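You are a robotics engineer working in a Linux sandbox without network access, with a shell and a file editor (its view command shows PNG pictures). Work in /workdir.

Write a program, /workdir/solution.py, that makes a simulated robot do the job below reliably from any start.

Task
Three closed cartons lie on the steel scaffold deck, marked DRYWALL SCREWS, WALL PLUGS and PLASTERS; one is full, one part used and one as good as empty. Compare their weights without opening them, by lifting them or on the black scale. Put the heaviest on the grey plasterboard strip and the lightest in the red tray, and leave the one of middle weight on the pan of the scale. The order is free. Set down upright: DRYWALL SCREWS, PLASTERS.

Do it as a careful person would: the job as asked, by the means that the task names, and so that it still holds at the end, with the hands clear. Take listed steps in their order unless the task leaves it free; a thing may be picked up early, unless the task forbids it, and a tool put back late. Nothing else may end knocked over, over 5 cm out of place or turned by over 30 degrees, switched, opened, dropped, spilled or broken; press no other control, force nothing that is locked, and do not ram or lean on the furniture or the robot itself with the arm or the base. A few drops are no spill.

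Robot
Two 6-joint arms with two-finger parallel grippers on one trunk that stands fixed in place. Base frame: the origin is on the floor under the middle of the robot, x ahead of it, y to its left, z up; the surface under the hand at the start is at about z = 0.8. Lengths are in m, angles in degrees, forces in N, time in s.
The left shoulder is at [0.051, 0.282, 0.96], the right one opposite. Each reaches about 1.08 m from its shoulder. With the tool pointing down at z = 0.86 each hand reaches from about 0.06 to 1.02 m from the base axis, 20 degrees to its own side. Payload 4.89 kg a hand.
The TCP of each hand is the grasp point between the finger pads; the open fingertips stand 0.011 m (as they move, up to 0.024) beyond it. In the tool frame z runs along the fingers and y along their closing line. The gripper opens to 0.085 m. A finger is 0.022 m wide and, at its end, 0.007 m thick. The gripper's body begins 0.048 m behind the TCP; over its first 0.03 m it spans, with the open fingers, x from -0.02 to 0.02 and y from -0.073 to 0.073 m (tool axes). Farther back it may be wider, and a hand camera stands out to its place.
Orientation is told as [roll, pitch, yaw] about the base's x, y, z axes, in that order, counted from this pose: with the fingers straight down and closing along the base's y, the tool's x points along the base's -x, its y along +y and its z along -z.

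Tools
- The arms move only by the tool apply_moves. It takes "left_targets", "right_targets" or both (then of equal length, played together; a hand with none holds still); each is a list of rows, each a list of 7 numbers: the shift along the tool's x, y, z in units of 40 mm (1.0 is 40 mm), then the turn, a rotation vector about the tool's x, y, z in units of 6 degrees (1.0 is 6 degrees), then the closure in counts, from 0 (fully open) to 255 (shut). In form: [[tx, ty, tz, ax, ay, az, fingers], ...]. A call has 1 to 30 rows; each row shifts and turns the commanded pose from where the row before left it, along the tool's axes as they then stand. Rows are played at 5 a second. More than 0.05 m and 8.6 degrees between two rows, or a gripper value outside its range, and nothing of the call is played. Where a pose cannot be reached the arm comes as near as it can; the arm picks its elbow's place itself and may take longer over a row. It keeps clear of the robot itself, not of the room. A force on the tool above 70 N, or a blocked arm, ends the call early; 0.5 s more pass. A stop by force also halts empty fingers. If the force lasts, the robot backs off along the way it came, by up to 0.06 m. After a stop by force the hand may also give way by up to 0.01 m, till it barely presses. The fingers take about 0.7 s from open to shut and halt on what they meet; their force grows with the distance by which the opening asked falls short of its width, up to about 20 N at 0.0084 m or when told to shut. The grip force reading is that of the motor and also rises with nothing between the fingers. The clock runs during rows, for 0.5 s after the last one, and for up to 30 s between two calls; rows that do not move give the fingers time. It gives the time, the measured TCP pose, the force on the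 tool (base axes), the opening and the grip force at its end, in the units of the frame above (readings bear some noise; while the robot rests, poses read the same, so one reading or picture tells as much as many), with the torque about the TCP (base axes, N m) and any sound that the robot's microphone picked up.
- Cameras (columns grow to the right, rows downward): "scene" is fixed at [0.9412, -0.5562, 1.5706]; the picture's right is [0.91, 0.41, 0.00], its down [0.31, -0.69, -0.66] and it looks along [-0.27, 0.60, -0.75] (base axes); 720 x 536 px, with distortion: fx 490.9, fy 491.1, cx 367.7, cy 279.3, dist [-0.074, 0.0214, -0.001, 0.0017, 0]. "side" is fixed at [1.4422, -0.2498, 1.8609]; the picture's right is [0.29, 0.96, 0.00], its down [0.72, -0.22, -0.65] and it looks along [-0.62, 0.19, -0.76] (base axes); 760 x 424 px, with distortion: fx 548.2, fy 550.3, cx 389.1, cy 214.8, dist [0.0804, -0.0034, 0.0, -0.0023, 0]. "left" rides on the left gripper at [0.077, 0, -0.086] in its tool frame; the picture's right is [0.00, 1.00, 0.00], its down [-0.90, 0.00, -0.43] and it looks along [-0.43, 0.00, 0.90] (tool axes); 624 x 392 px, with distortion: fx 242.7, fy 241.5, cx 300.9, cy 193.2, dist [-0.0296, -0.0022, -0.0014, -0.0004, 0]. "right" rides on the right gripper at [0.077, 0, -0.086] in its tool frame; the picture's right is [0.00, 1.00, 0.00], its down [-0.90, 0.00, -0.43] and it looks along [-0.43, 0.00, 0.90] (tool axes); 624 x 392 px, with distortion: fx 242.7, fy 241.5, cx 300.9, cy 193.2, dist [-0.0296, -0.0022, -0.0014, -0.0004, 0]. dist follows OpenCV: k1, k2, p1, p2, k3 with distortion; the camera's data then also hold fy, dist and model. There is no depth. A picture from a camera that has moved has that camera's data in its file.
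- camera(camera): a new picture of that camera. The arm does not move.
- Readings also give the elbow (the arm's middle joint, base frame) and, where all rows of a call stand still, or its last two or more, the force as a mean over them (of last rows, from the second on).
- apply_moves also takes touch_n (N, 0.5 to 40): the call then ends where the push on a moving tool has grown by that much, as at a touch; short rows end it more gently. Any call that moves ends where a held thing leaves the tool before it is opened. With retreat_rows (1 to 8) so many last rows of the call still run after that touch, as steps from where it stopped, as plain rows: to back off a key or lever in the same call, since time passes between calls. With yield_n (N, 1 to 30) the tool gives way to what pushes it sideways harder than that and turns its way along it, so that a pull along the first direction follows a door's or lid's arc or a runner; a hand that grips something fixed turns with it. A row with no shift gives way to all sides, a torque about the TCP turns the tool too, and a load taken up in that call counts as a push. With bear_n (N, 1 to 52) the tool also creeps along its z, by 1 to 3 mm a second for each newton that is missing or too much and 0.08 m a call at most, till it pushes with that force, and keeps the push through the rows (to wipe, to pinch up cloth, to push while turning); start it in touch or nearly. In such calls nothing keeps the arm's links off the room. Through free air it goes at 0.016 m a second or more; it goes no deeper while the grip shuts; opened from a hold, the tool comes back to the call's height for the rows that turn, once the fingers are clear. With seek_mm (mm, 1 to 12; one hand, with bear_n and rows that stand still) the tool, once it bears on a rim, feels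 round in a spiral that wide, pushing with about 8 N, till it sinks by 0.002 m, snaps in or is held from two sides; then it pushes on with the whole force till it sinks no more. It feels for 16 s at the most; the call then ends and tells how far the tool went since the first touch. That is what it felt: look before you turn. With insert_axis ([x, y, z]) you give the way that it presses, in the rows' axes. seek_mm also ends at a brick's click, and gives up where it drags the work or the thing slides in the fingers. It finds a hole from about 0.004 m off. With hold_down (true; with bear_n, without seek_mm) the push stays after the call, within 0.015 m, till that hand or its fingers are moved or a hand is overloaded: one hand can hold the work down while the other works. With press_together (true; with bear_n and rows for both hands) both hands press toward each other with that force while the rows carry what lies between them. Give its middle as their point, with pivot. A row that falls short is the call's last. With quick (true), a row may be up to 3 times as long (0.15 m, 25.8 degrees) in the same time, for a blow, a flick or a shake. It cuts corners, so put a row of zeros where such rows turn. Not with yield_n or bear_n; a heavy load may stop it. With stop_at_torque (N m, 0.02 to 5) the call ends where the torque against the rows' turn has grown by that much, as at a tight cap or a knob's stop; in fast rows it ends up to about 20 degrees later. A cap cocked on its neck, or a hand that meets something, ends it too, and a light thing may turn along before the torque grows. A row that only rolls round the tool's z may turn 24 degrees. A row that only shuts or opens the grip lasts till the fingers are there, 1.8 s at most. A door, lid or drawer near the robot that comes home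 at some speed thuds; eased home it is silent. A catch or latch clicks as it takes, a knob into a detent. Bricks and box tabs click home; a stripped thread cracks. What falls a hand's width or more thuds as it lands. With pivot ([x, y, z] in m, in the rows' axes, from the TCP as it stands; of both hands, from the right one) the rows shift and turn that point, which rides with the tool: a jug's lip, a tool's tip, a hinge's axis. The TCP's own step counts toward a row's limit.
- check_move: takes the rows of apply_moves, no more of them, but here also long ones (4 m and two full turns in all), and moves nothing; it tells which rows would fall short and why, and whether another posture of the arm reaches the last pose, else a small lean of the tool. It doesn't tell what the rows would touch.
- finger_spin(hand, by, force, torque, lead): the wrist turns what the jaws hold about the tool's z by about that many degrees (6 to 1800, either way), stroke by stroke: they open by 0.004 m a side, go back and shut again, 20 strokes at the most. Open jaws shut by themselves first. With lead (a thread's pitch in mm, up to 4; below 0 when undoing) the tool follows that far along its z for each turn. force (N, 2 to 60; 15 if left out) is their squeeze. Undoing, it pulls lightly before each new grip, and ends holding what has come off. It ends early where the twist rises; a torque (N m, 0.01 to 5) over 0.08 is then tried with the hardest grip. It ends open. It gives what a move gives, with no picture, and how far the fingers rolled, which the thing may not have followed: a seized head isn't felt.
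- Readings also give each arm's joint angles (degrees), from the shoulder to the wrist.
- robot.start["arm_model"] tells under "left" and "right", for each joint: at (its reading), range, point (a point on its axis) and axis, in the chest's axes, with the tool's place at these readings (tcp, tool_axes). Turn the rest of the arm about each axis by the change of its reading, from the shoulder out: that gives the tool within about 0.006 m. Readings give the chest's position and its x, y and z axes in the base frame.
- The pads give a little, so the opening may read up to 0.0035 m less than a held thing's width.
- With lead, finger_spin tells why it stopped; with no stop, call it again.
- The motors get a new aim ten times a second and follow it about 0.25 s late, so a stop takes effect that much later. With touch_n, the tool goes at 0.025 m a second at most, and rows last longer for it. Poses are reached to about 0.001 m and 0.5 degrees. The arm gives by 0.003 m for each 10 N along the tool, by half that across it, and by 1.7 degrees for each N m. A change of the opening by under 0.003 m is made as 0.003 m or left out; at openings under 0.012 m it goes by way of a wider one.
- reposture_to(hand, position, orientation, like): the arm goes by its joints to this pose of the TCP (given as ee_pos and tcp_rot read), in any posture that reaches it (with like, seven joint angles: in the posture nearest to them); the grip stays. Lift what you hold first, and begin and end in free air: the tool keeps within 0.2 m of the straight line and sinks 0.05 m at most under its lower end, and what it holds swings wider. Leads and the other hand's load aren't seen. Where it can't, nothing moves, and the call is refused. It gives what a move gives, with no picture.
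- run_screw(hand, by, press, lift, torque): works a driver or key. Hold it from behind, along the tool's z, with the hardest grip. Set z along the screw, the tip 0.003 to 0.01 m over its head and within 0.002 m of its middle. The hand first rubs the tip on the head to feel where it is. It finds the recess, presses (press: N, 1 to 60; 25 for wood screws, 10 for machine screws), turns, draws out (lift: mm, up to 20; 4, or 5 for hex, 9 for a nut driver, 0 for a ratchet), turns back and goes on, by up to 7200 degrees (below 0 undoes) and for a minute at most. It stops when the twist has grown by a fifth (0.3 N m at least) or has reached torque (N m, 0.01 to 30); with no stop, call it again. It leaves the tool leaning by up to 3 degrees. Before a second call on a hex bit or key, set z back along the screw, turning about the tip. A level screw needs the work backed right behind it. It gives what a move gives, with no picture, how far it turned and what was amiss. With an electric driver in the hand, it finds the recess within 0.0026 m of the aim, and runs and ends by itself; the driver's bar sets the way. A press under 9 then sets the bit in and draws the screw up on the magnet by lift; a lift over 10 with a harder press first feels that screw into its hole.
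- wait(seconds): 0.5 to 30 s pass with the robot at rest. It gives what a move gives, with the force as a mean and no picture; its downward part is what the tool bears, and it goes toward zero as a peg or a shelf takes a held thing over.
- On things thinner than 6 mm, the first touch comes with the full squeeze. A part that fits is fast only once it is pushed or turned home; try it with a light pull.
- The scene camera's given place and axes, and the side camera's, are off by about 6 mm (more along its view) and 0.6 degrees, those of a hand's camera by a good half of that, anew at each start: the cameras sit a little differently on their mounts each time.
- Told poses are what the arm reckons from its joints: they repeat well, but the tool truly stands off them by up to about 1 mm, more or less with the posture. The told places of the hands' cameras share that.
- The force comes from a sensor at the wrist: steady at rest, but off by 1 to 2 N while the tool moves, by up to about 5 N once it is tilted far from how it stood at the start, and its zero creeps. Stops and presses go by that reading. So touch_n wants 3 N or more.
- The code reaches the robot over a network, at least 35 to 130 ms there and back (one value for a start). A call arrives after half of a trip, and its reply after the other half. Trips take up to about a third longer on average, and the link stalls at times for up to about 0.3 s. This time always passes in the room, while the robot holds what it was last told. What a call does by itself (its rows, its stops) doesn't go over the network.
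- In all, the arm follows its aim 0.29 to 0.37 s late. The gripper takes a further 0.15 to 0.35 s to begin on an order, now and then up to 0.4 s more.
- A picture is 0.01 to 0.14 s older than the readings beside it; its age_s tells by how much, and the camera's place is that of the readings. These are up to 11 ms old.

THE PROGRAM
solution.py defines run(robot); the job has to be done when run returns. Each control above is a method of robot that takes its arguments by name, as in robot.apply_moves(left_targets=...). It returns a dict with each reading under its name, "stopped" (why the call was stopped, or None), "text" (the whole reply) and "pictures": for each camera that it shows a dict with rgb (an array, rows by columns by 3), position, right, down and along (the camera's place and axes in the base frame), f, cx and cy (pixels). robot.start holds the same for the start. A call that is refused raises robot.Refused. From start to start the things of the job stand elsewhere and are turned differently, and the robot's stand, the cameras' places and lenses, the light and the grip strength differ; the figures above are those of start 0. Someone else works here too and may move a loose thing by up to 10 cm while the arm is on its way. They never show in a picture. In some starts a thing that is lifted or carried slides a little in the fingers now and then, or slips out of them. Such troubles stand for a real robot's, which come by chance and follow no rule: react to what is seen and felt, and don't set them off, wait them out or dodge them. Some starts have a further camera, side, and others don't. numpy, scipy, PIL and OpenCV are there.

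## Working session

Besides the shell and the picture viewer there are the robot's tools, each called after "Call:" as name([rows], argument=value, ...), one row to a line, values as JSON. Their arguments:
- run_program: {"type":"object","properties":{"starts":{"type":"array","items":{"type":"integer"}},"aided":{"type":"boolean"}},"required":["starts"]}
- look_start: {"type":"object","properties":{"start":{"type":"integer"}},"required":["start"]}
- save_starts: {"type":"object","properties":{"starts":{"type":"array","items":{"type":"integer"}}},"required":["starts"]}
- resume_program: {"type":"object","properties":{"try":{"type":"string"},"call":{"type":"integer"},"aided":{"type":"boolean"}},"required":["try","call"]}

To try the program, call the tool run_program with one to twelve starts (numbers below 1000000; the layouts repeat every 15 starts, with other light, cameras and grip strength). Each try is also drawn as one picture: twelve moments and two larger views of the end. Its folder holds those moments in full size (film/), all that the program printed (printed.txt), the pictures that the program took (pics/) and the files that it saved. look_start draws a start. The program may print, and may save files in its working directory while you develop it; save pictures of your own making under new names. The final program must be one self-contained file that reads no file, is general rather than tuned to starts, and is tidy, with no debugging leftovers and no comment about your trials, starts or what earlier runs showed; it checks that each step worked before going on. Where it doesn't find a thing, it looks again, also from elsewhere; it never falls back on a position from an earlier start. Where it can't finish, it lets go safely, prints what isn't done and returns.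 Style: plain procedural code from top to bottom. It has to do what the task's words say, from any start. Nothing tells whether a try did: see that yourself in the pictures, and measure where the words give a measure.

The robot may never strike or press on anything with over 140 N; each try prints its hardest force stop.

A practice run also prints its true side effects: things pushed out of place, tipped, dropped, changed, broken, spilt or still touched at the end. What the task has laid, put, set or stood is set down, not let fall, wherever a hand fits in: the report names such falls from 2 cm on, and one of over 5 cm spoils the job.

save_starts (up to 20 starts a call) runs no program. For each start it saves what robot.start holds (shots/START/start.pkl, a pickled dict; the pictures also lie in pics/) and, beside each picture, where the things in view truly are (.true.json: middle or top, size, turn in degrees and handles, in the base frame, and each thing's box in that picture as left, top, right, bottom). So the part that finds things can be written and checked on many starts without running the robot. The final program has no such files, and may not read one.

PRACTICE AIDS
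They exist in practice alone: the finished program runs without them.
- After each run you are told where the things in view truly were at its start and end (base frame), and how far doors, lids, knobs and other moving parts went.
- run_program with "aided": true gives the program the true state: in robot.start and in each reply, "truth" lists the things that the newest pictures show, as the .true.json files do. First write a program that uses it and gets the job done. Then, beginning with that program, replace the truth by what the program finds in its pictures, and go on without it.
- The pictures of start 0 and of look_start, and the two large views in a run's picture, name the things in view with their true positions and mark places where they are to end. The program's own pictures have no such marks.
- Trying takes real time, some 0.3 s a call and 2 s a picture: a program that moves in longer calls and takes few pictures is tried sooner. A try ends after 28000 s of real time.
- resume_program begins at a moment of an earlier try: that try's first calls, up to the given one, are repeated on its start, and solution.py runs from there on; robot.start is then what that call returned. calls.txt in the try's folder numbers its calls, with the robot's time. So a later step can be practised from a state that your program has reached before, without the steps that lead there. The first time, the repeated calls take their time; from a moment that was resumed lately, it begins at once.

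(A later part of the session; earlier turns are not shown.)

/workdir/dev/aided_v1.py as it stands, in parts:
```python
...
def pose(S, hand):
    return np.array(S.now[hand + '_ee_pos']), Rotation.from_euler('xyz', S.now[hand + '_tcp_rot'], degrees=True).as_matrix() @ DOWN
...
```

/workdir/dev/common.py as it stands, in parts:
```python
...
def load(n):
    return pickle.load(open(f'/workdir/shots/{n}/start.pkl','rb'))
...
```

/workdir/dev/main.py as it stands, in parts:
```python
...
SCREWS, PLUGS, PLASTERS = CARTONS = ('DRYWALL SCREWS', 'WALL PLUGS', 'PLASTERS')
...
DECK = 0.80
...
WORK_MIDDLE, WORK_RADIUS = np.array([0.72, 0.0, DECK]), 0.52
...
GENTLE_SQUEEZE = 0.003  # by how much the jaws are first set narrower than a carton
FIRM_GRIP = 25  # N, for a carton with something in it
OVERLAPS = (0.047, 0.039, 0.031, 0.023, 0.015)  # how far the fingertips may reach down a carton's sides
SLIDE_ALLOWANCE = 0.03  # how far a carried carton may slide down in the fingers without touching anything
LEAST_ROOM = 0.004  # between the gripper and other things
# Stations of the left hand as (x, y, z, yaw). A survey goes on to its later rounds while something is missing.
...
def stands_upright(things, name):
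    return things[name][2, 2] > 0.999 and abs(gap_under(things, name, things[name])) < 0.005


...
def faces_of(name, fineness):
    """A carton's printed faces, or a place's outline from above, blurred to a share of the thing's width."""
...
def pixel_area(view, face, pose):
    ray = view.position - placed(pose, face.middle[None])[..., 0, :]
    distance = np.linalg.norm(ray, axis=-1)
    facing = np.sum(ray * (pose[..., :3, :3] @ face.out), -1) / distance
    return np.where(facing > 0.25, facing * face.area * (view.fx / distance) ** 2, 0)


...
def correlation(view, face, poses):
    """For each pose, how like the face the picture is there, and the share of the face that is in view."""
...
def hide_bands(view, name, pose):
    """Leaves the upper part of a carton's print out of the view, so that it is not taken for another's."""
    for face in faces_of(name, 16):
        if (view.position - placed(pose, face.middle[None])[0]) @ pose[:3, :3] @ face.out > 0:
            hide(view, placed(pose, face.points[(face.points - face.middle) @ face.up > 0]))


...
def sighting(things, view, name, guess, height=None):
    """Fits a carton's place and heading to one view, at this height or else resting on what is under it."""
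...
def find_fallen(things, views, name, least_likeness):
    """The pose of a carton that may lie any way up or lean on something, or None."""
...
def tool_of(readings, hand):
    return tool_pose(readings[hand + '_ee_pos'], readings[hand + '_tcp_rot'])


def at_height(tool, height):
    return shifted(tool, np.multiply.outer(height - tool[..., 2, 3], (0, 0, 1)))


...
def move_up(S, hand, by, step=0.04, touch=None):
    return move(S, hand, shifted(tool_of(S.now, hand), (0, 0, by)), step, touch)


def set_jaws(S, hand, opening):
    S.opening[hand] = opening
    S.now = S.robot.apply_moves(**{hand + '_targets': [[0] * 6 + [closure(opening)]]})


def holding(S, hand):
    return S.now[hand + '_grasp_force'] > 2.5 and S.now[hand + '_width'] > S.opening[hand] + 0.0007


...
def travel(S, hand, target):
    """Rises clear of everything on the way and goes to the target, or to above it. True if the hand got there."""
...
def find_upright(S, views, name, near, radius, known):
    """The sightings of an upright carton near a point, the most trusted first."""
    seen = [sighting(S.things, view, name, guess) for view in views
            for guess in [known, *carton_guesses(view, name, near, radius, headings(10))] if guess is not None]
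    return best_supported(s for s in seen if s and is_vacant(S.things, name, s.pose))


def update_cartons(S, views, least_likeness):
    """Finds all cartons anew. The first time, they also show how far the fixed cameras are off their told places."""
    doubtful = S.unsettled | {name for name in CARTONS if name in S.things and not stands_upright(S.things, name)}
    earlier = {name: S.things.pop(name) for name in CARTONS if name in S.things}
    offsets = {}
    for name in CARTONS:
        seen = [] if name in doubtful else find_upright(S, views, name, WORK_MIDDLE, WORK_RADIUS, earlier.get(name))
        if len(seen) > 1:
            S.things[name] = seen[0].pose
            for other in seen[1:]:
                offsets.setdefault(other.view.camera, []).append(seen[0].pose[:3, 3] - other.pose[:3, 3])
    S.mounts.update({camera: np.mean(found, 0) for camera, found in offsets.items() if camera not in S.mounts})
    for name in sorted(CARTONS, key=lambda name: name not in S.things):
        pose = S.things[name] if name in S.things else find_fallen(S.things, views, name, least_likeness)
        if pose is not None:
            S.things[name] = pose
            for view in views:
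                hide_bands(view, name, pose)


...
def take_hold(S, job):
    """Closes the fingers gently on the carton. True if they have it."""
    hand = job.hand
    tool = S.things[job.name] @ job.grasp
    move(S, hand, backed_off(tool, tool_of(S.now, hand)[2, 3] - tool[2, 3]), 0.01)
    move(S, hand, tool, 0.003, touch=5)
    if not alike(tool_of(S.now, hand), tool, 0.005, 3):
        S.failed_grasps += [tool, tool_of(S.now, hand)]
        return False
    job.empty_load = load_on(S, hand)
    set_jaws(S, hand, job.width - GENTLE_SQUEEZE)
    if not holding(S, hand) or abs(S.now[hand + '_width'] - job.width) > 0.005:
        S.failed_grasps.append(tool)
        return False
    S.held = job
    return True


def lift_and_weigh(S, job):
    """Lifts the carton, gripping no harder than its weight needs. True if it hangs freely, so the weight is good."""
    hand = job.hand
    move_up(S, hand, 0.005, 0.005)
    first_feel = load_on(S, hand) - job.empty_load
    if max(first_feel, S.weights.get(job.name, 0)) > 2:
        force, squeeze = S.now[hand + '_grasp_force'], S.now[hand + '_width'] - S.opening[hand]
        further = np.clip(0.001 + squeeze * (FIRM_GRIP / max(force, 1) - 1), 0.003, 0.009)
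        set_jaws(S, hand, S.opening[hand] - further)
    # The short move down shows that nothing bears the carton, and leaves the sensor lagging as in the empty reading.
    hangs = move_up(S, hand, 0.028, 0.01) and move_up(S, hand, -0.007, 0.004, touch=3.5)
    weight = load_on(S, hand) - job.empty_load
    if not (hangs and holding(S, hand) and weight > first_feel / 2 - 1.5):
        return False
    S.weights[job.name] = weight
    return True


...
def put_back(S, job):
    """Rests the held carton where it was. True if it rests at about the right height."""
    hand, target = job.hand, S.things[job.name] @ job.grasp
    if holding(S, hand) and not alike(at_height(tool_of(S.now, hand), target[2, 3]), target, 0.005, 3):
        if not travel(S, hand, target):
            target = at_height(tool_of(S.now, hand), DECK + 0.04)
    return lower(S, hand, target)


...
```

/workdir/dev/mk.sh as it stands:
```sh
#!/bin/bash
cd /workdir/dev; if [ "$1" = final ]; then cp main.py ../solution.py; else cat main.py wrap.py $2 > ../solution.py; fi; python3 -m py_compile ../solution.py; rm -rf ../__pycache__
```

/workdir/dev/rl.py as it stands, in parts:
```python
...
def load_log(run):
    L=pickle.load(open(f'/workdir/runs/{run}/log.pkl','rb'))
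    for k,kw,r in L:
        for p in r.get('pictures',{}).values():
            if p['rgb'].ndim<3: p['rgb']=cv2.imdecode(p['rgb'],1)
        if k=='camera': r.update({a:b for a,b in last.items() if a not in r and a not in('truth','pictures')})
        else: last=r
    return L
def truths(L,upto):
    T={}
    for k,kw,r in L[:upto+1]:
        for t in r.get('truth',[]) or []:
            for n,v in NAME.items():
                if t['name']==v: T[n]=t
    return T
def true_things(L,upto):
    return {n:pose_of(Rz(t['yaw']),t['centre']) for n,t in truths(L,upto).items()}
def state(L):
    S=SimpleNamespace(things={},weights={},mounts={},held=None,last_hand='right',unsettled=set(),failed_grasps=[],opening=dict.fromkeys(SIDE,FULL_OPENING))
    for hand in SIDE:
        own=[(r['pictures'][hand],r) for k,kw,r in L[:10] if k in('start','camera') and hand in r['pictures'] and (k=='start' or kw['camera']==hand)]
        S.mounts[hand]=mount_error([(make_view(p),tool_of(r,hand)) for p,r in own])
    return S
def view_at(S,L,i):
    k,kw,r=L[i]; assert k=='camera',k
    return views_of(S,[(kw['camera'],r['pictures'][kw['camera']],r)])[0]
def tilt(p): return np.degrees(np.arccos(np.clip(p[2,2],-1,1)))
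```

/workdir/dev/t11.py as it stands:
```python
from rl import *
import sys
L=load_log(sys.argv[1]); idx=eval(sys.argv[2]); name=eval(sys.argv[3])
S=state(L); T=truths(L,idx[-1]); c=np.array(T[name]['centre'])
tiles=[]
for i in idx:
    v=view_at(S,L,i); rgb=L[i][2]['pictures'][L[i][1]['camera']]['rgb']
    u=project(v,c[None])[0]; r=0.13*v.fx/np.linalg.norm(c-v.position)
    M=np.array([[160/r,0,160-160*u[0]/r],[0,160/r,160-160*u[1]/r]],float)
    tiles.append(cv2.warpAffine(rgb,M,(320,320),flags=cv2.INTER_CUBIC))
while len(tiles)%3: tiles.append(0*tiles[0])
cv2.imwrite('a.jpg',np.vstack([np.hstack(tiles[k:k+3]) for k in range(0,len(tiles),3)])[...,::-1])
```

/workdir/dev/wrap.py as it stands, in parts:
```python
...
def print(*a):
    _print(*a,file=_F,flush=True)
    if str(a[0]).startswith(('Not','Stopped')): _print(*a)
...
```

```bash
cd /workdir/runs; sed -n '/PLASTERS right -> red tray/,$p' 014_start111/trace.txt | cut -c1-250 | head -70
```

```text
NEXT_JOB PLASTERS right -> red tray goal [ 0.881 -0.34   0.835] tool [  0.  -0. -89.] cost 2.66 grasp [0.    0.    0.005] room 0.0158 0.3s
  114 206.2 r move<travel<approach [0.8753, -0.0691, 0.944] [0.1, -0.1, 59.5] F [0.2, -0.4, -0.3] w 0.0851 0.0   
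  115 211.5 r move<travel<approach [0.7207, 0.0351, 0.9446] [0.0, -0.2, -87.9] F [0.6, -0.4, 0.1] w 0.0851 0.0   
LOOK_CLOSELY True PLASTE [1.8 1.9 0. ] y0.1 t0/0 | DRYWAL [ 0.8 -1.8  0. ] y0.1 t0/1 | WALL P [-0.5  1.1  0. ] y0.3 t0/0 0.4s
  117 215.0 r move<approach [0.7204, 0.0372, 0.892] [0.1, 0.3, -87.9] F [0.0, 0.2, 0.2] w 0.0543 0.2   
LOOK_CLOSELY True PLASTE [1.7 2.2 0. ] y0.1 t0/0 | DRYWAL [ 0.8 -1.8  0. ] y0.1 t0/1 | WALL P [-0.5  1.1  0. ] y0.3 t0/0 0.4s
  119 217.1 r move<take_hold [0.7204, 0.0372, 0.892] [-0.1, -0.2, -87.9] F [-0.1, 0.1, 0.2] w 0.0543 0.1   
  120 222.1 r move<take_hold [0.7212, 0.037, 0.8348] [0.0, -0.2, -87.9] F [0.1, -0.1, -0.2] w 0.0543 0.0   
  121 223.5 r load_on<take_hold [0.7212, 0.037, 0.8348] [0.0, -0.2, -87.9] F [0.0, 0.2, 0.2] w 0.0543 0.0   
  122 224.8 r set_jaws<take_hold [0.7211, 0.0369, 0.8347] [0.1, 0.3, -87.9] F [0.1, 0.0, 0.0] w 0.0395 5.0   
  123 226.5 r move<move_up<lift_and_weigh [0.721, 0.0371, 0.8396] [0.1, 0.3, -87.9] F [0.4, -0.1, -0.8] w 0.0395 5.0 held [-2. -0. -1.] tilt 0  
  124 227.9 r load_on<lift_and_weigh [0.721, 0.0371, 0.8395] [0.1, 0.3, -87.9] F [0.0, -0.3, -0.4] w 0.0395 5.0 held [-2. -0. -1.] tilt 0  
  125 229.8 r move<move_up<lift_and_weigh [0.7204, 0.037, 0.8675] [0.1, 0.3, -87.9] F [-0.2, -0.3, -1.1] w 0.0395 4.2 held [-2.  1. -1.] tilt 0  
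  126 231.5 r move<move_up<lift_and_weigh [0.7207, 0.037, 0.8611] [0.1, 0.3, -87.9] F [0.3, -0.4, -0.1] w 0.0395 5.1 held [-2.  0. -1.] tilt 0  
  127 232.9 r load_on<lift_and_weigh [0.7207, 0.037, 0.861] [0.1, 0.3, -87.9] F [-0.1, -0.5, 0.0] w 0.0395 5.0 held [-2.  0. -0.] tilt 0  
LIFT_AND_WEIGH PLASTE weighs 0.2 0.0s
  128 234.5 r move<travel<carry [0.7206, 0.0371, 0.8775] [0.1, 0.3, -87.9] F [-0.1, -0.2, -1.1] w 0.0395 4.8 held [-2.  0. -1.] tilt 0  
  129 237.6 r move<travel<carry [0.7198, -0.1637, 0.8783] [0.0, -0.2, -88.3] F [0.0, 0.1, -0.7] w 0.0395 4.0 held [14. -0. 42.] tilt 0  
  130 239.3 r move<travel<carry [0.7195, -0.1641, 0.9278] [0.0, -0.3, -88.3] F [-0.1, -0.2, -0.7] w 0.0395 4.6 held [14. -0. 42.] tilt 0  
   !! moved red tray [0.88, -0.34, 0.825] 0.0 -> [0.886, -0.351, 0.825] 2.0 0 apply_moves
  131 242.6 r move<travel<carry [0.8807, -0.3404, 0.9271] [0.4, 0.2, -89.3] F [0.0, -0.1, -0.3] w 0.0395 5.1 held [34.  1. 22.] tilt 58  
   !! moved red tray [0.886, -0.351, 0.825] 2.0 -> [0.884, -0.346, 0.825] 1.0 0 apply_moves
  135 247.5 r move<lower [0.8805, -0.3404, 0.856] [-0.2, -0.1, -89.3] F [0.3, -0.1, 0.6] w 0.0395 5.2 held [33. -0.  6.] tilt 90  
  136 248.8 r move<lower [0.8804, -0.3404, 0.8557] [-0.3, -0.1, -89.3] F [-0.3, -0.5, 0.5] w 0.0395 5.7 held [33.  0.  6.] tilt 90 stopped in row 3 (right hand): the force on the tool changed by as muc 
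LOWER True 0.0152 0.0s
  137 250.1 r set_jaws<let_go<do_job [0.8804, -0.3404, 0.8558] [-0.3, -0.1, -89.2] F [0.0, -0.2, -0.1] w 0.0547 0.1 held [33.  0.  6.] tilt 90  
  138 252.2 r move<let_go<do_job [0.8808, -0.3405, 0.9206] [-0.3, -0.1, -89.2] F [0.0, -0.3, -0.3] w 0.0543 0.1   
LOOK_CLOSELY False PLASTE [  0.7 -33.3  -9. ] y80.7 t0/90 | DRYWAL [ 0.8 -1.8  0. ] y0.1 t0/1 | WALL P [-0.5  1.1  0. ] y0.3 t0/0 0.2s
  140 256.2 r move<travel<go_to_station [0.7799, -0.2201, 1.1204] [0.1, 0.3, -0.1] F [0.1, -0.3, -0.2] w 0.0851 0.0   
  142 259.2 l move<travel<go_to_station [0.7798, 0.2192, 1.1199] [0.0, 0.1, 0.0] F [-0.1, 0.9, 0.2] w 0.0851 0.2   
  144 261.6 r move<travel<go_to_station [0.5601, -0.2195, 1.1493] [-0.1, -0.2, -0.1] F [0.4, -0.1, -0.1] w 0.0851 0.0   
  146 264.1 l move<travel<go_to_station [0.5604, 0.2206, 1.1498] [0.0, 0.1, 0.0] F [0.3, 0.2, 1.0] w 0.0851 0.0   
  150 284.2 r move<travel<go_to_station [0.4501, -0.1499, 1.0499] [-0.1, -0.2, -0.1] F [0.1, -0.2, 0.2] w 0.0851 0.1   
  152 286.4 l move<travel<go_to_station [0.4503, 0.1495, 1.0497] [-0.1, -0.2, 0.0] F [0.8, -0.1, 0.3] w 0.0851 0.1   
  154 289.2 r move<travel<go_to_station [0.6206, -0.3599, 1.0491] [0.4, -0.2, 44.9] F [-0.5, -0.3, 0.3] w 0.0851 0.2   
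  156 292.0 l move<travel<go_to_station [0.6196, 0.36, 1.0501] [0.0, 0.2, -44.9] F [-0.6, -0.2, 0.7] w 0.0851 0.0   
  158 295.0 r move<travel<go_to_station [0.8396, -0.2982, 1.03] [-0.2, 0.3, 100.0] F [0.2, -0.4, -0.1] w 0.0851 0.0   
  160 298.0 l move<travel<go_to_station [0.8399, 0.2987, 1.0302] [0.0, 0.2, -100.3] F [-0.3, 0.5, 0.7] w 0.0851 0.0   
  164 334.8 r move<travel<go_to_station [0.8393, -0.1799, 1.0197] [-0.3, 0.1, -89.7] F [-0.2, -0.6, -0.1] w 0.0851 0.1   
  166 341.4 l move<travel<go_to_station [0.8405, 0.1797, 1.0207] [-0.1, 0.2, 90.0] F [0.2, 1.0, 0.6] w 0.0851 0.0   
  168 345.4 r move<travel<go_to_station [0.6997, -0.1799, 0.9998] [-0.2, -0.1, -0.2] F [0.5, -0.1, 0.2] w 0.0851 0.0   
  170 349.4 l move<travel<go_to_station [0.6995, 0.1797, 0.9996] [-0.1, 0.2, 0.1] F [0.9, -0.1, 0.8] w 0.0851 0.1   
  172 352.8 r move<travel<go_to_station [0.5803, -0.1799, 1.0186] [0.4, 0.2, -69.8] F [0.0, -0.1, -0.2] w 0.0851 0.0   
  174 356.1 l move<travel<go_to_station [0.5805, 0.18, 1.02] [0.2, 0.1, 70.1] F [1.4, 0.3, 0.9] w 0.0851 0.1   
  176 359.9 r move<travel<go_to_station [0.5992, -0.42, 1.1511] [-0.2, 0.2, 0.0] F [0.1, 0.1, 0.0] w 0.0851 0.1   
  178 363.2 l move<travel<go_to_station [0.5993, 0.4196, 1.1506] [-0.1, -0.1, -0.1] F [0.2, 1.3, 0.2] w 0.0851 0.1   
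SURVEY DRYWAL [-0.7  3.3  0. ] y1.2 t0/1 | WALL P [2.  0.8 0. ] y0.0 t0/0 | PLASTE [ 1.3 -0.6 -0.4] y166.8 t89/90 | plaste [ 1.9  2.3 -2. ] y1.4 t0/1 | scale [2.3 3.3 0. ] y-0.1 t0/0 | red tr [-3.3  5.7  0. ] y-0.3 t0/0 112.9s
NEXT_JOB WALL PLUGS left -> scale goal [0.672 0.241 0.848] tool [ 0. -0. -0.] cost 1.94 grasp [0. 0. 0.] room 0.0145 0.3s
  182 395.4 r move<travel<go_to_station [0.5597, -0.4599, 1.0599] [-0.1, 0.2, 0.0] F [0.4, -0.3, 0.4] w 0.0851 0.0   
  183 399.9 l move<travel<approach [0.5847, -0.2297, 0.9224] [0.0, -0.1, 17.8] F [0.3, 0.9, 0.4] w 0.0851 0.0   
LOOK_CLOSELY True WALL P [ 1.1 -0.2  0. ] y0.2 t0/0 | DRYWAL [-0.7  3.3  0. ] y1.2 t0/1 | PLASTE [ 1.3 -0.6 -0.4] y166.8 t89/90 0.3s
  185 402.6 l move<approach [0.5854, -0.2307, 0.8924] [-0.1, -0.1, 18.3] F [0.8, 0.3, 1.3] w 0.0851 0.1   
LOOK_CLOSELY True WALL P [ 1.1 -0.3  0. ] y0.2 t0/0 | DRYWAL [-0.7  3.3  0. ] y1.2 t0/1 | PLASTE [ 1.3 -0.6 -0.4] y166.8 t89/90 0.3s
  187 404.4 l move<take_hold [0.5844, -0.2312, 0.8926] [-0.1, -0.1, 18.3] F [0.6, 0.3, 1.0] w 0.0851 0.1   
  188 409.9 l move<take_hold [0.584, -0.2316, 0.83] [-0.1, -0.1, 18.3] F [-0.3, 0.4, 0.9] w 0.0851 0.2   
  189 411.3 l load_on<take_hold [0.584, -0.2316, 0.8301] [-0.1, -0.1, 18.3] F [-0.1, -0.1, 1.0] w 0.0851 0.1   
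  190 412.6 l set_jaws<take_hold [0.584, -0.2315, 0.8303] [-0.1, -0.1, 18.3] F [0.0, 0.9, 1.7] w 0.0749 5.2   
  191 414.3 l move<move_up<lift_and_weigh [0.584, -0.2316, 0.8324] [-0.1, -0.1, 18.3] F [-0.2, 0.1, -3.8] w 0.0745 5.5 held [1. 1. 0.] tilt 0  
  192 415.6 l load_on<lift_and_weigh [0.5839, -0.2316, 0.8326] [-0.1, -0.1, 18.3] F [-0.1, 0.2, -3.8] w 0.0745 5.4 held [ 1.  1. -1.] tilt 0  
  193 417.1 l set_jaws<lift_and_weigh [0.584, -0.2314, 0.8331] [-0.1, -0.1, 18.3] F [-0.4, 0.0, -3.5] w 0.0735 21.9 held [ 1.  1. -0.] tilt 0  
  194 419.1 l move<move_up<lift_and_weigh [0.5842, -0.2315, 0.8621] [-0.1, -0.1, 18.3] F [0.7, -0.3, -5.0] w 0.0735 22.4 held [ 0.  1. -0.] tilt 0  
  195 420.8 l move<move_up<lift_and_weigh [0.5836, -0.2314, 0.8552] [-0.1, -0.1, 18.3] F [0.7, -0.2, -4.0] w 0.0735 22.1 held [0. 1. 0.] tilt 0  
  196 422.1 l load_on<lift_and_weigh [0.5836, -0.2314, 0.8552] [-0.1, -0.1, 18.3] F [0.6, -0.4, -4.1] w 0.0735 22.5 held [0. 1. 0.] tilt 0  
LIFT_AND_WEIGH WALL P weighs 5.1 0.0s
  197 423.7 l move<travel<carry [0.5838, -0.2315, 0.8721] [-0.1, -0.1, 18.3] F [0.4, 0.1, -4.8] w 0.0735 22.2 held [ 1.  1. -0.] tilt 0  
  198 426.0 l move<travel<carry [0.6287, -0.1185, 0.878] [-1.0, -0.1, 13.5] F [0.0, 0.5, 2.6] w 0.0636 0.2 held [ 20. -19.  48.] tilt 0 stopped in row 7 (left hand): the held thing left the tool; the comman 
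SET_DOWN False 0.1s
LOWER False 0.0479 0.0s
PUT_BACK False 0.0s
  199 427.5 l set_jaws<let_go<do_job [0.6282, -0.1195, 0.8769] [-0.9, -0.1, 13.5] F [0.4, 0.6, 0.3] w 0.0851 0.1 held [ 19. -18.  47.] tilt 0  
```

```bash
cd /workdir/dev; cat > t19.py <<'E'
from rl import *
import main as M, sys, time
L=load_log('014_start111'); S=state(L); idx=[202,204,206,208,209,210]
T=truths(L,idx[-1]); things=true_things(L,idx[-1])
v0=[view_at(S,L,i) for i in (9,10)]; T0=true_things(L,10)
for v in v0: S.mounts[v.camera]=np.mean([T0[n][:3,3]-s.pose[:3,3] for n in CARTONS for s in [sighting(T0,v,n,T0[n])] if s],0)
views=[view_at(S,L,i) for i in idx]
print(T[PLUGS],T[PLASTERS])
others={n:p for n,p in things.items() if n not in(PLUGS,PLASTERS)}
for v in views: hide_bands(v,SCREWS,things[SCREWS])
_jf=M.joint_fit; _ev=M.evidence_for
for name in (PLUGS,PLASTERS):
    rec=[]
    def jf(n,g):
        p=_jf(n,g); ls=sorted([(round(float(l[0]),2),int(s[0]*a)) for v in views for f in faces_of(name,32) for a in [pixel_area(v,f,p)] for l,s in [correlation(v,f,p[None])] if a*s[0]>200 and s[0]>.4],reverse=True)
        rec.append((np.linalg.norm(p[:3,3]-T[name]['centre']),tilt(p),sum(s.evidence for s in g),sum(_ev(v,name,p,.7) for v in views),ls)); return p
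    M.joint_fit=jf; M.evidence_for=lambda v,n,p,l=0.68: 0 if l>.7 else _ev(v,n,p,l)
    t0=time.time(); find_fallen(others,views,name,0.78); print(name,time.time()-t0)
    for d,t,g,e,ls in rec: print('     ','d %.3f tilt %.0f group %.0f e%.0f'%(d,t,g,e),ls[:8])
    for v in views: hide_bands(v,name,things[name])
    others[name]=things[name]
E
python3 t19.py; python3 t11.py 014_start111 "[202,204,206,208,209,210]" PLUGS
```

```text
{'name': 'wall plug box', 'centre': [0.614, -0.142, 0.83], 'size': [0.11, 0.075, 0.06], 'yaw': 20.0, 'tilt': 0, 'foot_top_z': [0.8, 0.86]} {'name': 'plaster box', 'centre': [0.88, -0.307, 0.844], 'size': [0.08, 0.04, 0.06], 'yaw': -170.0, 'tilt': 90, 'foot_top_z': [0.804, 0.884]}
WALL PLUGS 3.888611316680908
      d 0.005 tilt 1 group 98 e100 [(0.95, 1465), (0.92, 2591), (0.92, 1113), (0.9, 632), (0.81, 810), (0.8, 1841), (0.76, 1602), (0.67, 367)]
      d 0.078 tilt 84 group 20 e20 [(0.88, 2736), (0.44, 1962), (0.1, 718), (0.08, 1506), (-0.05, 1516), (-0.19, 691)]
      d 0.078 tilt 84 group 20 e20 [(0.88, 2736), (0.44, 1962), (-0.05, 1516), (-0.05, 718), (-0.14, 1506), (-0.19, 691)]
      d 0.017 tilt 101 group 18 e18 [(0.84, 1154), (0.72, 812), (0.61, 528), (0.53, 323), (0.19, 1440), (-0.04, 2071), (-0.13, 1325)]
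      d 0.086 tilt 82 group 14 e14 [(0.9, 1290), (-0.0, 671), (-0.02, 1027), (-0.1, 1629), (-0.11, 817), (-0.21, 340), (-0.32, 1398)]
      d 0.086 tilt 82 group 14 e14 [(0.9, 1290), (0.01, 817), (-0.02, 1027), (-0.08, 1629), (-0.21, 671), (-0.21, 340), (-0.32, 1398)]
      d 0.084 tilt 82 group 14 e14 [(0.9, 1284), (0.03, 819), (-0.01, 1016), (-0.09, 1618), (-0.13, 345), (-0.18, 703), (-0.29, 1387)]
      d 0.084 tilt 82 group 14 e14 [(0.9, 1284), (-0.01, 1016), (-0.01, 703), (-0.08, 1618), (-0.12, 819), (-0.13, 345), (-0.29, 1387)]
      d 0.178 tilt 89 group 13 e16 [(0.87, 1844), (0.18, 6432), (0.01, 794), (-0.09, 1130), (-0.09, 437), (-0.2, 1388), (-0.4, 2239)]
      d 0.178 tilt 89 group 13 e16 [(0.87, 1844), (0.3, 794), (0.18, 6432), (0.02, 1130), (-0.09, 437), (-0.2, 1388), (-0.4, 2239)]
      d 0.043 tilt 89 group 12 e12 [(0.86, 1069), (0.62, 610), (0.22, 604), (-0.1, 751), (-0.15, 1603), (-0.22, 1259), (-0.3, 2320), (-0.45, 1700)]
      d 0.011 tilt 102 group 12 e12 [(0.85, 1141), (0.7, 548), (0.26, 1448), (0.06, 2028), (-0.08, 772), (-0.11, 1333), (-0.17, 323)]
      d 0.043 tilt 89 group 11 e12 [(0.86, 1070), (0.62, 611), (0.23, 604), (-0.1, 752), (-0.14, 1602), (-0.22, 1259), (-0.3, 2323), (-0.45, 1695)]
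      d 0.038 tilt 167 group 11 e16 [(0.81, 1148), (0.72, 509), (0.44, 746)]
      d 0.038 tilt 167 group 11 e16 [(0.81, 1148), (0.72, 509), (0.44, 746)]
      d 0.058 tilt 85 group 11 e13 [(0.89, 1114), (0.26, 914), (0.25, 1139), (0.12, 811)]
      d 0.038 tilt 167 group 11 e16 [(0.81, 1148), (0.72, 510), (0.44, 749)]
      d 0.038 tilt 167 group 11 e16 [(0.81, 1148), (0.72, 510), (0.44, 749)]
      d 0.057 tilt 85 group 11 e13 [(0.89, 1114), (0.25, 915), (0.24, 1141), (0.12, 812)]
      d 0.004 tilt 2 group 10 e10 [(0.83, 822), (0.6, 355), (-0.15, 817), (-0.18, 2597), (-0.22, 1409), (-0.28, 1888), (-0.31, 630), (-0.35, 1665)]
      d 0.016 tilt 83 group 9 e11 [(0.83, 1149), (0.09, 523), (0.04, 1021), (0.01, 450), (-0.02, 711)]
      d 0.136 tilt 107 group 9 e0 [(0.14, 881), (0.05, 534), (0.01, 1012), (-0.08, 1200), (-0.12, 2366), (-0.12, 1125)]
      d 0.135 tilt 107 group 8 e0 [(0.03, 893), (0.02, 575), (-0.0, 1014), (-0.08, 1191), (-0.12, 2397), (-0.12, 1144)]
      d 0.390 tilt 98 group 7 e7 [(0.77, 714), (0.23, 808), (0.16, 1737), (-0.3, 428), (-0.32, 954)]
      d 0.390 tilt 98 group 7 e7 [(0.77, 711), (0.23, 805), (0.19, 945), (0.16, 1732), (0.16, 424)]
      d 0.424 tilt 65 group 6 e6 [(0.74, 629), (0.35, 906), (0.21, 727), (0.18, 2387), (0.13, 1142)]
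      d 0.420 tilt 99 group 6 e7 [(0.75, 676), (0.34, 829), (0.13, 702), (0.1, 1476), (-0.06, 362)]
      d 0.408 tilt 101 group 6 e6 [(0.75, 680), (0.3, 818), (0.12, 1427), (-0.23, 704)]
PLASTERS 7.409923315048218
      d 0.042 tilt 89 group 6 e6 [(0.81, 351), (-0.29, 1731)]
      d 0.042 tilt 89 group 6 e6 [(0.81, 351), (-0.29, 1731)]
      d 0.076 tilt 101 group 6 e5 [(0.75, 436), (0.33, 489), (0.23, 384), (0.19, 228), (-0.01, 677), (-0.08, 506)]
      d 0.059 tilt 84 group 5 e0 [(0.04, 655), (0.01, 653), (-0.06, 282), (-0.13, 560), (-0.26, 498)]
      d 0.059 tilt 84 group 5 e0 [(0.15, 498), (0.04, 655), (0.01, 653), (0.01, 560), (-0.11, 282)]
      d 0.054 tilt 84 group 5 e0 [(0.16, 486), (0.05, 649), (0.03, 720), (-0.09, 522), (-0.24, 270)]
      d 0.054 tilt 84 group 5 e0 [(0.05, 649), (0.03, 720), (0.0, 270), (-0.1, 522), (-0.25, 486)]
      d 0.304 tilt 42 group 4 e4 [(0.7, 358), (0.42, 1226), (0.23, 545)]
      d 0.349 tilt 115 group 4 e0 [(0.58, 229), (-0.16, 430), (-0.2, 947)]
```

View /workdir/dev/a.jpg

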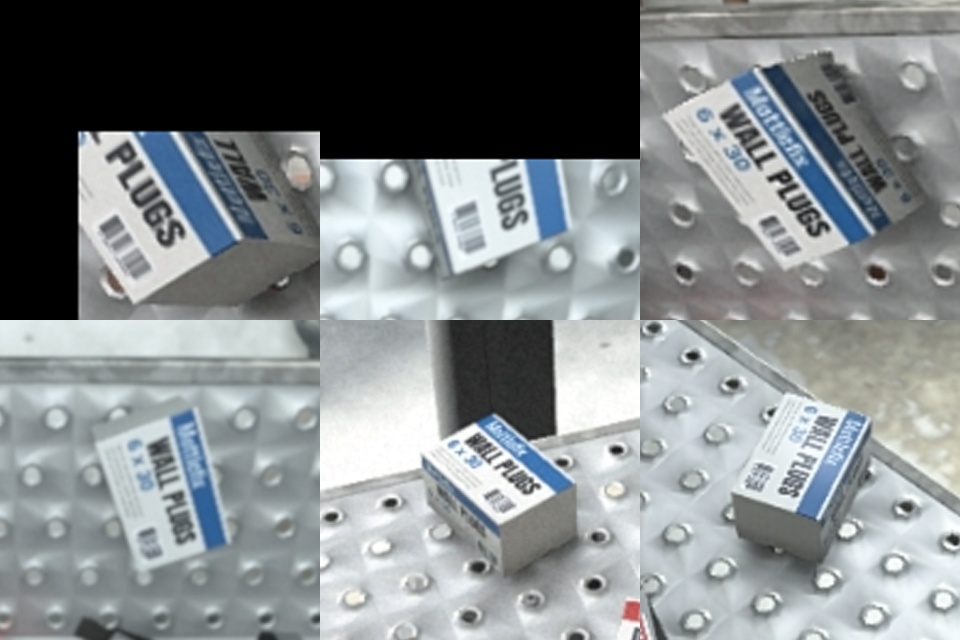

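```bash
cd /workdir/dev; sed -n '/ 199 427/,$p' ../runs/014_start111/trace.txt | cut -c1-330 | head -40; cat t10.py
```

```text
  199 427.5 l set_jaws<let_go<do_job [0.6282, -0.1195, 0.8769] [-0.9, -0.1, 13.5] F [0.4, 0.6, 0.3] w 0.0851 0.1 held [ 19. -18.  47.] tilt 0  
  200 429.6 l move<let_go<do_job [0.6279, -0.1184, 0.9424] [-1.0, -0.1, 13.5] F [0.2, 0.8, 0.1] w 0.0851 0.2   
  201 432.9 l move<travel<go_to_station [0.7804, 0.2195, 1.1209] [0.2, -0.1, 0.1] F [0.2, -0.4, 0.3] w 0.0851 0.1   
  203 435.9 r move<travel<go_to_station [0.7793, -0.2199, 1.1195] [-0.2, 0.2, 0.0] F [0.4, -0.5, 0.0] w 0.0851 0.0   
  205 438.3 l move<travel<go_to_station [0.5594, 0.2209, 1.1498] [-0.1, 0.3, -0.4] F [0.5, 0.4, 1.1] w 0.0851 0.0   
  207 440.7 r move<travel<go_to_station [0.5608, -0.2204, 1.1497] [0.0, -0.2, 0.0] F [0.3, 0.0, -0.1] w 0.0851 0.1   
  211 461.5 l move<travel<go_to_station [0.4507, 0.1497, 1.0502] [-0.1, -0.1, 0.2] F [0.1, -0.2, 0.3] w 0.0851 0.1   
  213 463.7 r move<travel<go_to_station [0.4492, -0.15, 1.05] [0.0, -0.1, 0.0] F [0.3, -0.5, 0.1] w 0.0851 0.0   
  215 466.5 l move<travel<go_to_station [0.6203, 0.3602, 1.0506] [0.0, 0.1, -44.9] F [0.3, -0.5, 0.1] w 0.0851 0.0   
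  217 469.3 r move<travel<go_to_station [0.6202, -0.3594, 1.0498] [0.0, 0.0, 45.1] F [-0.3, -0.1, -0.1] w 0.0851 0.0   
  219 472.3 l move<travel<go_to_station [0.8401, 0.2988, 1.0302] [0.2, 0.2, -99.9] F [0.1, 0.6, 0.7] w 0.0851 0.0   
  221 475.4 r move<travel<go_to_station [0.8402, -0.2998, 1.03] [0.0, -0.1, 99.9] F [0.2, -0.4, 0.8] w 0.0851 0.0   
SURVEY DRYWAL [-0.2  3.4  0. ] y1.2 t0/1 | WALL P [-7.6 -1.2  7.5] y0.9 t90/0 | PLASTE [-273.8  183.6  -14. ] y10.4 t0/90 | plaste [ 1.9  2.3 -2. ] y1.4 t0/1 | scale [2.3 3.3 0. ] y-0.1 t0/0 | red tr [-3.3  5.7  0. ] y-0.3 t0/0 48.1s
NEXT_JOB WALL PLUGS left -> None goal [ 0.724 -0.02   0.855] tool [ 0. 45. 60.] cost 33.18 grasp [-0.06 -0.    0.  ] room 0.0043 2.2s
  225 509.8 r move<travel<go_to_station [0.5605, -0.4606, 1.0594] [-0.2, -0.2, 0.3] F [0.6, -0.2, 0.1] w 0.0851 0.1   
Stopped early: call cap
Done: DRYWALL SCREWS (11.0 N) to the plasterboard strip
Not done: WALL PLUGS (5.1 N) to the scale
Not done: PLASTERS (0.2 N) to the red tray
"""list the surveys of a run: picture indices"""
from rl import *
import sys
def surveys(L):
    out=[];cur=[]
    for i,(k,kw,r) in enumerate(L):
        if k=='camera':
            c=kw['camera']
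            if c in SIDE and r[c+'_ee_pos'][2]>1.04 and r[c+'_width']>0.084: cur.append(i)
            elif c not in SIDE and len(cur)>=4: cur.append(i)
            elif cur: out.append(cur); cur=[]
        elif cur and L[cur[-1]][1]['camera'] not in SIDE: out.append(cur); cur=[]
    if cur: out.append(cur)
    return [c for c in out if len(c)>=5]
if __name__=='__main__':
  for run in sys.argv[1:]:
    L=load_log(run)
    for idx in surveys(L):
        T=truths(L,idx[-1]); print(run,idx,[(n[:6],T[n]['centre'],T[n]['tilt']) for n in CARTONS if T[n]['tilt']>2])
```

```bash
cd /workdir/dev; python3 - <<'E'
s=open('main.py').read()
def rep(a,b):
    global s
    assert s.count(a)==1,(s.count(a),a)
    s=s.replace(a,b)
rep("""SLIDE_ALLOWANCE = 0.03  # how far a carried carton may slide down in the fingers without touching anything
""","""SLIDE_ALLOWANCE = OVERLAPS[0]  # a carried carton may slide right out of the fingers before it touches anything
""")
rep("""FIRM_GRIP = 25  # N, for a carton with something in it
""","""FIRM_GRIP = 25  # N, the hardest grip on a carton
""")
rep("""    doubtful = S.unsettled | {name for name in CARTONS if name in S.things and not stands_upright(S.things, name)}
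    earlier = {name: S.things.pop(name) for name in CARTONS if name in S.things}
    offsets = {}
    for name in CARTONS:
        seen = [] if name in doubtful else find_upright(S, views, name, WORK_MIDDLE, WORK_RADIUS, earlier.get(name))
        if len(seen) > 1:
            S.things[name] = seen[0].pose
            for other in seen[1:]:
                offsets.setdefault(other.view.camera, []).append(seen[0].pose[:3, 3] - other.pose[:3, 3])
    S.mounts.update({camera: np.mean(found, 0) for camera, found in offsets.items() if camera not in S.mounts})
    for name in sorted(CARTONS, key=lambda name: name not in S.things):
        pose = S.things[name] if name in S.things else find_fallen(S.things, views, name, least_likeness)
        if pose is not None:
            S.things[name] = pose
            for view in views:
                hide_bands(view, name, pose)
""","""    S.unsettled |= {name for name in CARTONS if name in S.things and not stands_upright(S.things, name)}
    earlier = {name: S.things.pop(name) for name in CARTONS if name in S.things}
    offsets = {}
    for name in CARTONS:  # from large to small, as a small carton's model also matches part of a larger print
        known = earlier.get(name)
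        seen = [] if name in S.unsettled else find_upright(S, views, name, WORK_MIDDLE, WORK_RADIUS, known)
        pose = seen[0].pose if len(seen) > 1 else find_fallen(S.things, views, name, least_likeness)
        for other in seen[1:]:
            offsets.setdefault(other.view.camera, []).append(pose[:3, 3] - other.pose[:3, 3])
        if pose is not None:
            S.things[name] = pose
            for view in views:
                hide_bands(view, name, pose)
    S.mounts.update({camera: np.mean(found, 0) for camera, found in offsets.items() if camera not in S.mounts})
""")
rep("""    set_jaws(S, hand, job.width - GENTLE_SQUEEZE)
    if not holding(S, hand) or abs(S.now[hand + '_width'] - job.width) > 0.005:
        S.failed_grasps.append(tool)
        return False
    S.held = job
    return True
""","""    for steps in (1, 2, 3):  # a dented carton is narrower
        set_jaws(S, hand, job.width - steps * GENTLE_SQUEEZE)
        if holding(S, hand):
            break
    if not holding(S, hand) or S.now[hand + '_width'] > job.width + 0.005:
        S.failed_grasps.append(tool)
        return False
    S.held = job
    return True
""")
rep("""    if max(first_feel, S.weights.get(job.name, 0)) > 2:
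        force, squeeze = S.now[hand + '_grasp_force'], S.now[hand + '_width'] - S.opening[hand]
        further = np.clip(0.001 + squeeze * (FIRM_GRIP / max(force, 1) - 1), 0.003, 0.009)
""","""    expected = S.weights.get(job.name, first_feel)
    if expected > 2.5:
        force, squeeze = S.now[hand + '_grasp_force'], S.now[hand + '_width'] - S.opening[hand]
        further = np.clip(0.001 + squeeze * (min(5 * expected, FIRM_GRIP) / max(force, 1) - 1), 0.003, 0.009)
""")
rep("""        if not travel(S, hand, target):
            target = at_height(tool_of(S.now, hand), DECK + 0.04)
""","""        high = tool_of(S.now, hand)[2, 3] + 0.05  # the carton may hang lower than it should
        if not (move_up(S, hand, 0.05, 0.02) and travel(S, hand, at_height(target, high))):
            target = at_height(tool_of(S.now, hand), DECK + 0.04)
""")
open('main.py','w').write(s)
E
grep -n "first_feel\|load_on<lift" ../runs/01[124]*/trace.txt | grep -v "load_on" | head; python3 - <<'E'
# first feel against final weight in the logged aided runs
import glob,re,pickle,numpy as np
for d in sorted(glob.glob('/workdir/runs/0*/log.pkl')):
    if not re.search(r'/0(09|1\d)_',d): continue
    L=pickle.load(open(d,'rb')); W=[(i,r) for i,(k,kw,r) in enumerate(L) if k=='wait']
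    out=[]
    for a in range(len(W)-2):
        (i,r0),(j,r1),(k,r2)=W[a:a+3]
        if j==i+3 and k-j in(3,4):
            h='left' if 'left_targets' in L[i+1][1] else 'right'
            e=r0[h+'_mean force'][2]; out.append('%.1f/%.1f'%(e-r1[h+'_mean force'][2],e-r2[h+'_mean force'][2]))
    print(d.split('/')[3],' '.join(out))
E
```

```text
009_start41 11.2/10.8 5.3/4.8 1.0/0.4 10.4/11.6
009_start45 1.0/0.0 11.0/11.4 4.9/4.5
009_start50 10.7/-11.2 0.9/0.9 5.7/5.5 10.8/10.9
009_start52 6.0/5.7 1.6/1.6 4.9/5.0 10.3/10.3
009_start53 11.0/11.0 5.3/5.0 0.9/0.4 2.0/-2.8
009_start63 5.1/5.1 11.3/11.3 1.3/0.4 4.9/5.6
011_start45 0.8/0.1 10.8/11.1 5.3/5.2
011_start50 10.9/10.7 0.9/0.5 11.3/10.8 5.4/4.7 11.1/8.9 10.8/11.1 1.1/0.7 9.2/11.1 5.0/4.8 5.3/5.1 5.2/5.1 0.9/0.5 1.4/0.6 0.8/0.1 1.2/0.4 0.8/0.5 1.2/0.7 1.1/0.7
011_start53 11.3/11.1 5.5/5.1 1.0/0.4 -0.4/0.2 2.8/10.8 2.4/10.7 1.2/0.6 4.3/-0.2 5.0/4.4
011_start62 0.7/0.5 10.8/9.2 5.3/4.6 10.8/10.9 0.8/0.4 10.7/10.8 11.0/10.9 5.3/4.6 5.4/4.8 0.8/0.3 1.2/0.7
011_start67 4.9/5.6 11.3/12.2 -0.0/-0.6 5.5/5.2 0.9/10.3 0.7/1.2 5.1/5.0
011_start72 1.3/0.7 10.8/10.3 5.5/4.6 1.3/-0.0 0.8/0.5 10.9/10.6 5.4/5.0
012_start45 0.7/0.2 11.3/10.9 5.3/5.2 1.1/0.5 3.3/10.7 0.9/-0.0 1.0/0.2 6.2/5.8
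012_start50 10.9/11.1 0.7/0.5 5.6/5.3 11.2/11.2 10.7/10.9 0.8/0.6 5.2/3.1 5.0/4.9
012_start53 11.0/10.6 5.6/3.8 5.4/5.0 1.2/0.6 -3.1/10.8 10.3/11.0 0.7/0.2 5.3/4.7
012_start62 0.8/0.3 10.8/11.1 5.3/5.1 1.1/0.4 0.8/0.4 10.7/10.9 5.4/4.9
014_start111 5.4/5.0 0.8/0.5 7.1/10.8 7.7/9.2 7.8/11.0 0.5/0.2 4.7/5.1
014_start114 11.1/11.0 5.3/4.7 0.5/0.8 10.3/10.5 5.0/4.2 4.8/5.0 5.7/4.8 0.9/1.1
014_start118 10.6/10.8 5.6/5.1 1.3/0.0 6.3/11.4 1.0/0.3 4.8/4.9 5.1/5.2
```

```bash
cd /workdir/dev; cat > t20.py <<'E'
from rl import *
import main as M, sys, time
L=load_log('014_start111'); S=state(L); idx=[i for i in range(202,225) if L[i][0]=='camera']
T=truths(L,idx[-1]); things=true_things(L,idx[-1])
v0=[view_at(S,L,i) for i in (9,10)]; T0=true_things(L,10)
for v in v0: S.mounts[v.camera]=np.mean([T0[n][:3,3]-s.pose[:3,3] for n in CARTONS for s in [sighting(T0,v,n,T0[n])] if s],0)
S.things={n:p for n,p in things.items() if n!=PLASTERS}; S.unsettled={PLUGS}
update_cartons(S,[view_at(S,L,i) for i in idx],0.78)
for n in CARTONS: print(n, None if n not in S.things else (np.round(1000*(S.things[n][:3,3]-T[n]['centre'])),tilt(S.things[n]),T[n]['tilt']))
E
python3 t20.py; time python3 t5.py | tail -50 | cut -c1-200
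```

```text
DRYWALL SCREWS (array([-0.,  3.,  0.]), np.float64(1.2074182697257333e-06), 1)
WALL PLUGS (array([ 2., -0.,  0.]), np.float64(0.0), 0)
PLASTERS None
   DRYWAL right plaste h75/27cm cost 1.5 room 35 along 0 depth 30 lean -0 yaw 58->58 [0. 0.]
   PLASTE right red tr h59/21cm h109/25cm cost 3.1 room 16 along 0 depth 25 lean -0 yaw 5->-0 [0. 0.]
   WALL P left  scale  h59/23cm h77/28cm cost 2.6 room 15 along 0 depth 30 lean -0 yaw -17->-0 [0. 0.]
   done [True, True, True] 1.3s
layout 6
   DRYWAL right plaste h75/20cm cost 1.7 room 13 along -8 depth 30 lean -0 yaw -2->58 [0. 0.]
   PLASTE right red tr h59/20cm h109/24cm cost 3.2 room 16 along 0 depth 25 lean -0 yaw -88->-90 [0. 0.]
   WALL P left  scale  h77/48cm cost 2.5 room 15 along 0 depth 30 lean -0 yaw 19->0 [0. 0.]
   done [True, True, True] 1.3s
layout 7
   DRYWAL right plaste h75/20cm cost 2.5 room 29 along 0 depth 30 lean -15 yaw -40->58 [0. 0.]
   PLASTE right red tr h75/20cm h109/24cm cost 3.4 room 16 along 0 depth 25 lean -0 yaw -17->0 [0. 0.]
   WALL P left  scale  h77/46cm cost 2.3 room 15 along 0 depth 30 lean -0 yaw -1->0 [0. 0.]
   done [True, True, True] 1.3s
layout 8
   DRYWAL right plaste h75/26cm cost 1.8 room 35 along 0 depth 30 lean -0 yaw -56->58 [0. 0.]
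   PLASTE right red tr h59/22cm h109/26cm cost 3.3 room 16 along 0 depth 25 lean -0 yaw 9->0 [0. 0.]
   WALL P left  scale  h77/50cm cost 2.5 room 15 along 0 depth 30 lean -0 yaw 5->-0 [0. 0.]
   done [True, True, True] 1.3s
layout 9
   DRYWAL left  plaste h75/26cm cost 1.5 room 35 along 0 depth 30 lean -0 yaw 16->58 [-0.  0.]
   WALL P left  scale  h77/48cm cost 2.4 room 14 along 0 depth 30 lean -0 yaw 80->90 [0. 0.]
   PLASTE left  SPOT   h77/11cm cost 11.0 room 16 along 0 depth 25 lean -0 yaw -31->-30 [0.726 0.11 ]
   PLASTE right red tr h59/22cm h109/26cm cost 3.5 room 16 along 0 depth 25 lean -0 yaw -30->0 [0. 0.]
   done [True, True, True] 1.9s
layout 10
   DRYWAL right plaste h119/14cm h75/17cm cost 2.7 room 7 along 0 depth 30 lean -0 yaw -5->58 [0. 0.]
   PLASTE right red tr h59/20cm h109/24cm cost 3.2 room 16 along 0 depth 25 lean -0 yaw 76->90 [0. 0.]
   WALL P right scale  h77/43cm cost 2.2 room 15 along 0 depth 30 lean -0 yaw -83->-90 [0. 0.]
   done [True, True, True] 1.4s
layout 11
   DRYWAL right plaste h75/20cm cost 1.3 room 21 along 0 depth 30 lean -0 yaw -6->58 [-0.  0.]
   PLASTE right red tr h59/19cm h109/23cm cost 3.2 room 16 along 0 depth 25 lean -0 yaw -78->-90 [0. 0.]
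   WALL P left  scale  h77/48cm cost 2.6 room 15 along 0 depth 30 lean -0 yaw 43->0 [0. 0.]
   done [True, True, True] 1.4s
layout 12
   DRYWAL right plaste h75/27cm cost 1.7 room 35 along 0 depth 30 lean -0 yaw 33->58 [0. 0.]
   WALL P left  scale  h77/45cm cost 2.5 room 15 along 0 depth 30 lean -0 yaw 89->90 [0. 0.]
   PLASTE right red tr h59/36cm h109/19cm cost 6.1 room 21 along 0 depth 17 lean 30 yaw -83->-91 [0. 0.]
   done [True, True, True] 1.5s
layout 13
   DRYWAL right plaste h75/26cm cost 2.5 room 32 along 0 depth 30 lean -15 yaw 40->58 [0. 0.]
   PLASTE right red tr h109/45cm cost 3.3 room 16 along 0 depth 25 lean -0 yaw 0->0 [0. 0.]
   WALL P left  scale  h77/47cm cost 2.6 room 15 along 0 depth 30 lean -0 yaw -63->-90 [0. 0.]
   done [True, True, True] 1.3s
layout 14
   PLASTE right red tr h109/36cm cost 3.4 room 8 along 0 depth 17 lean -0 yaw 71->90 [0. 0.]
   DRYWAL right plaste h75/28cm cost 2.6 room 32 along 0 depth 30 lean -15 yaw 4->58 [0. 0.]
   WALL P left  scale  h77/44cm cost 2.4 room 15 along 0 depth 30 lean -0 yaw -29->0 [0. 0.]
   done [True, True, True] 1.4s
real	0m20.722s
user	0m20.785s
sys	0m0.137s
```

```bash
cd /workdir/dev; cp main.py main_v7.py; ./mk.sh dev; sed -n 136,141p ../runs/014_start111/calls.txt
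```

```text
136 248.8 s apply_moves
137 250.1 s apply_moves
138 252.2 s apply_moves
139 252.3 s camera
140 256.2 s apply_moves
141 256.3 s camera
```

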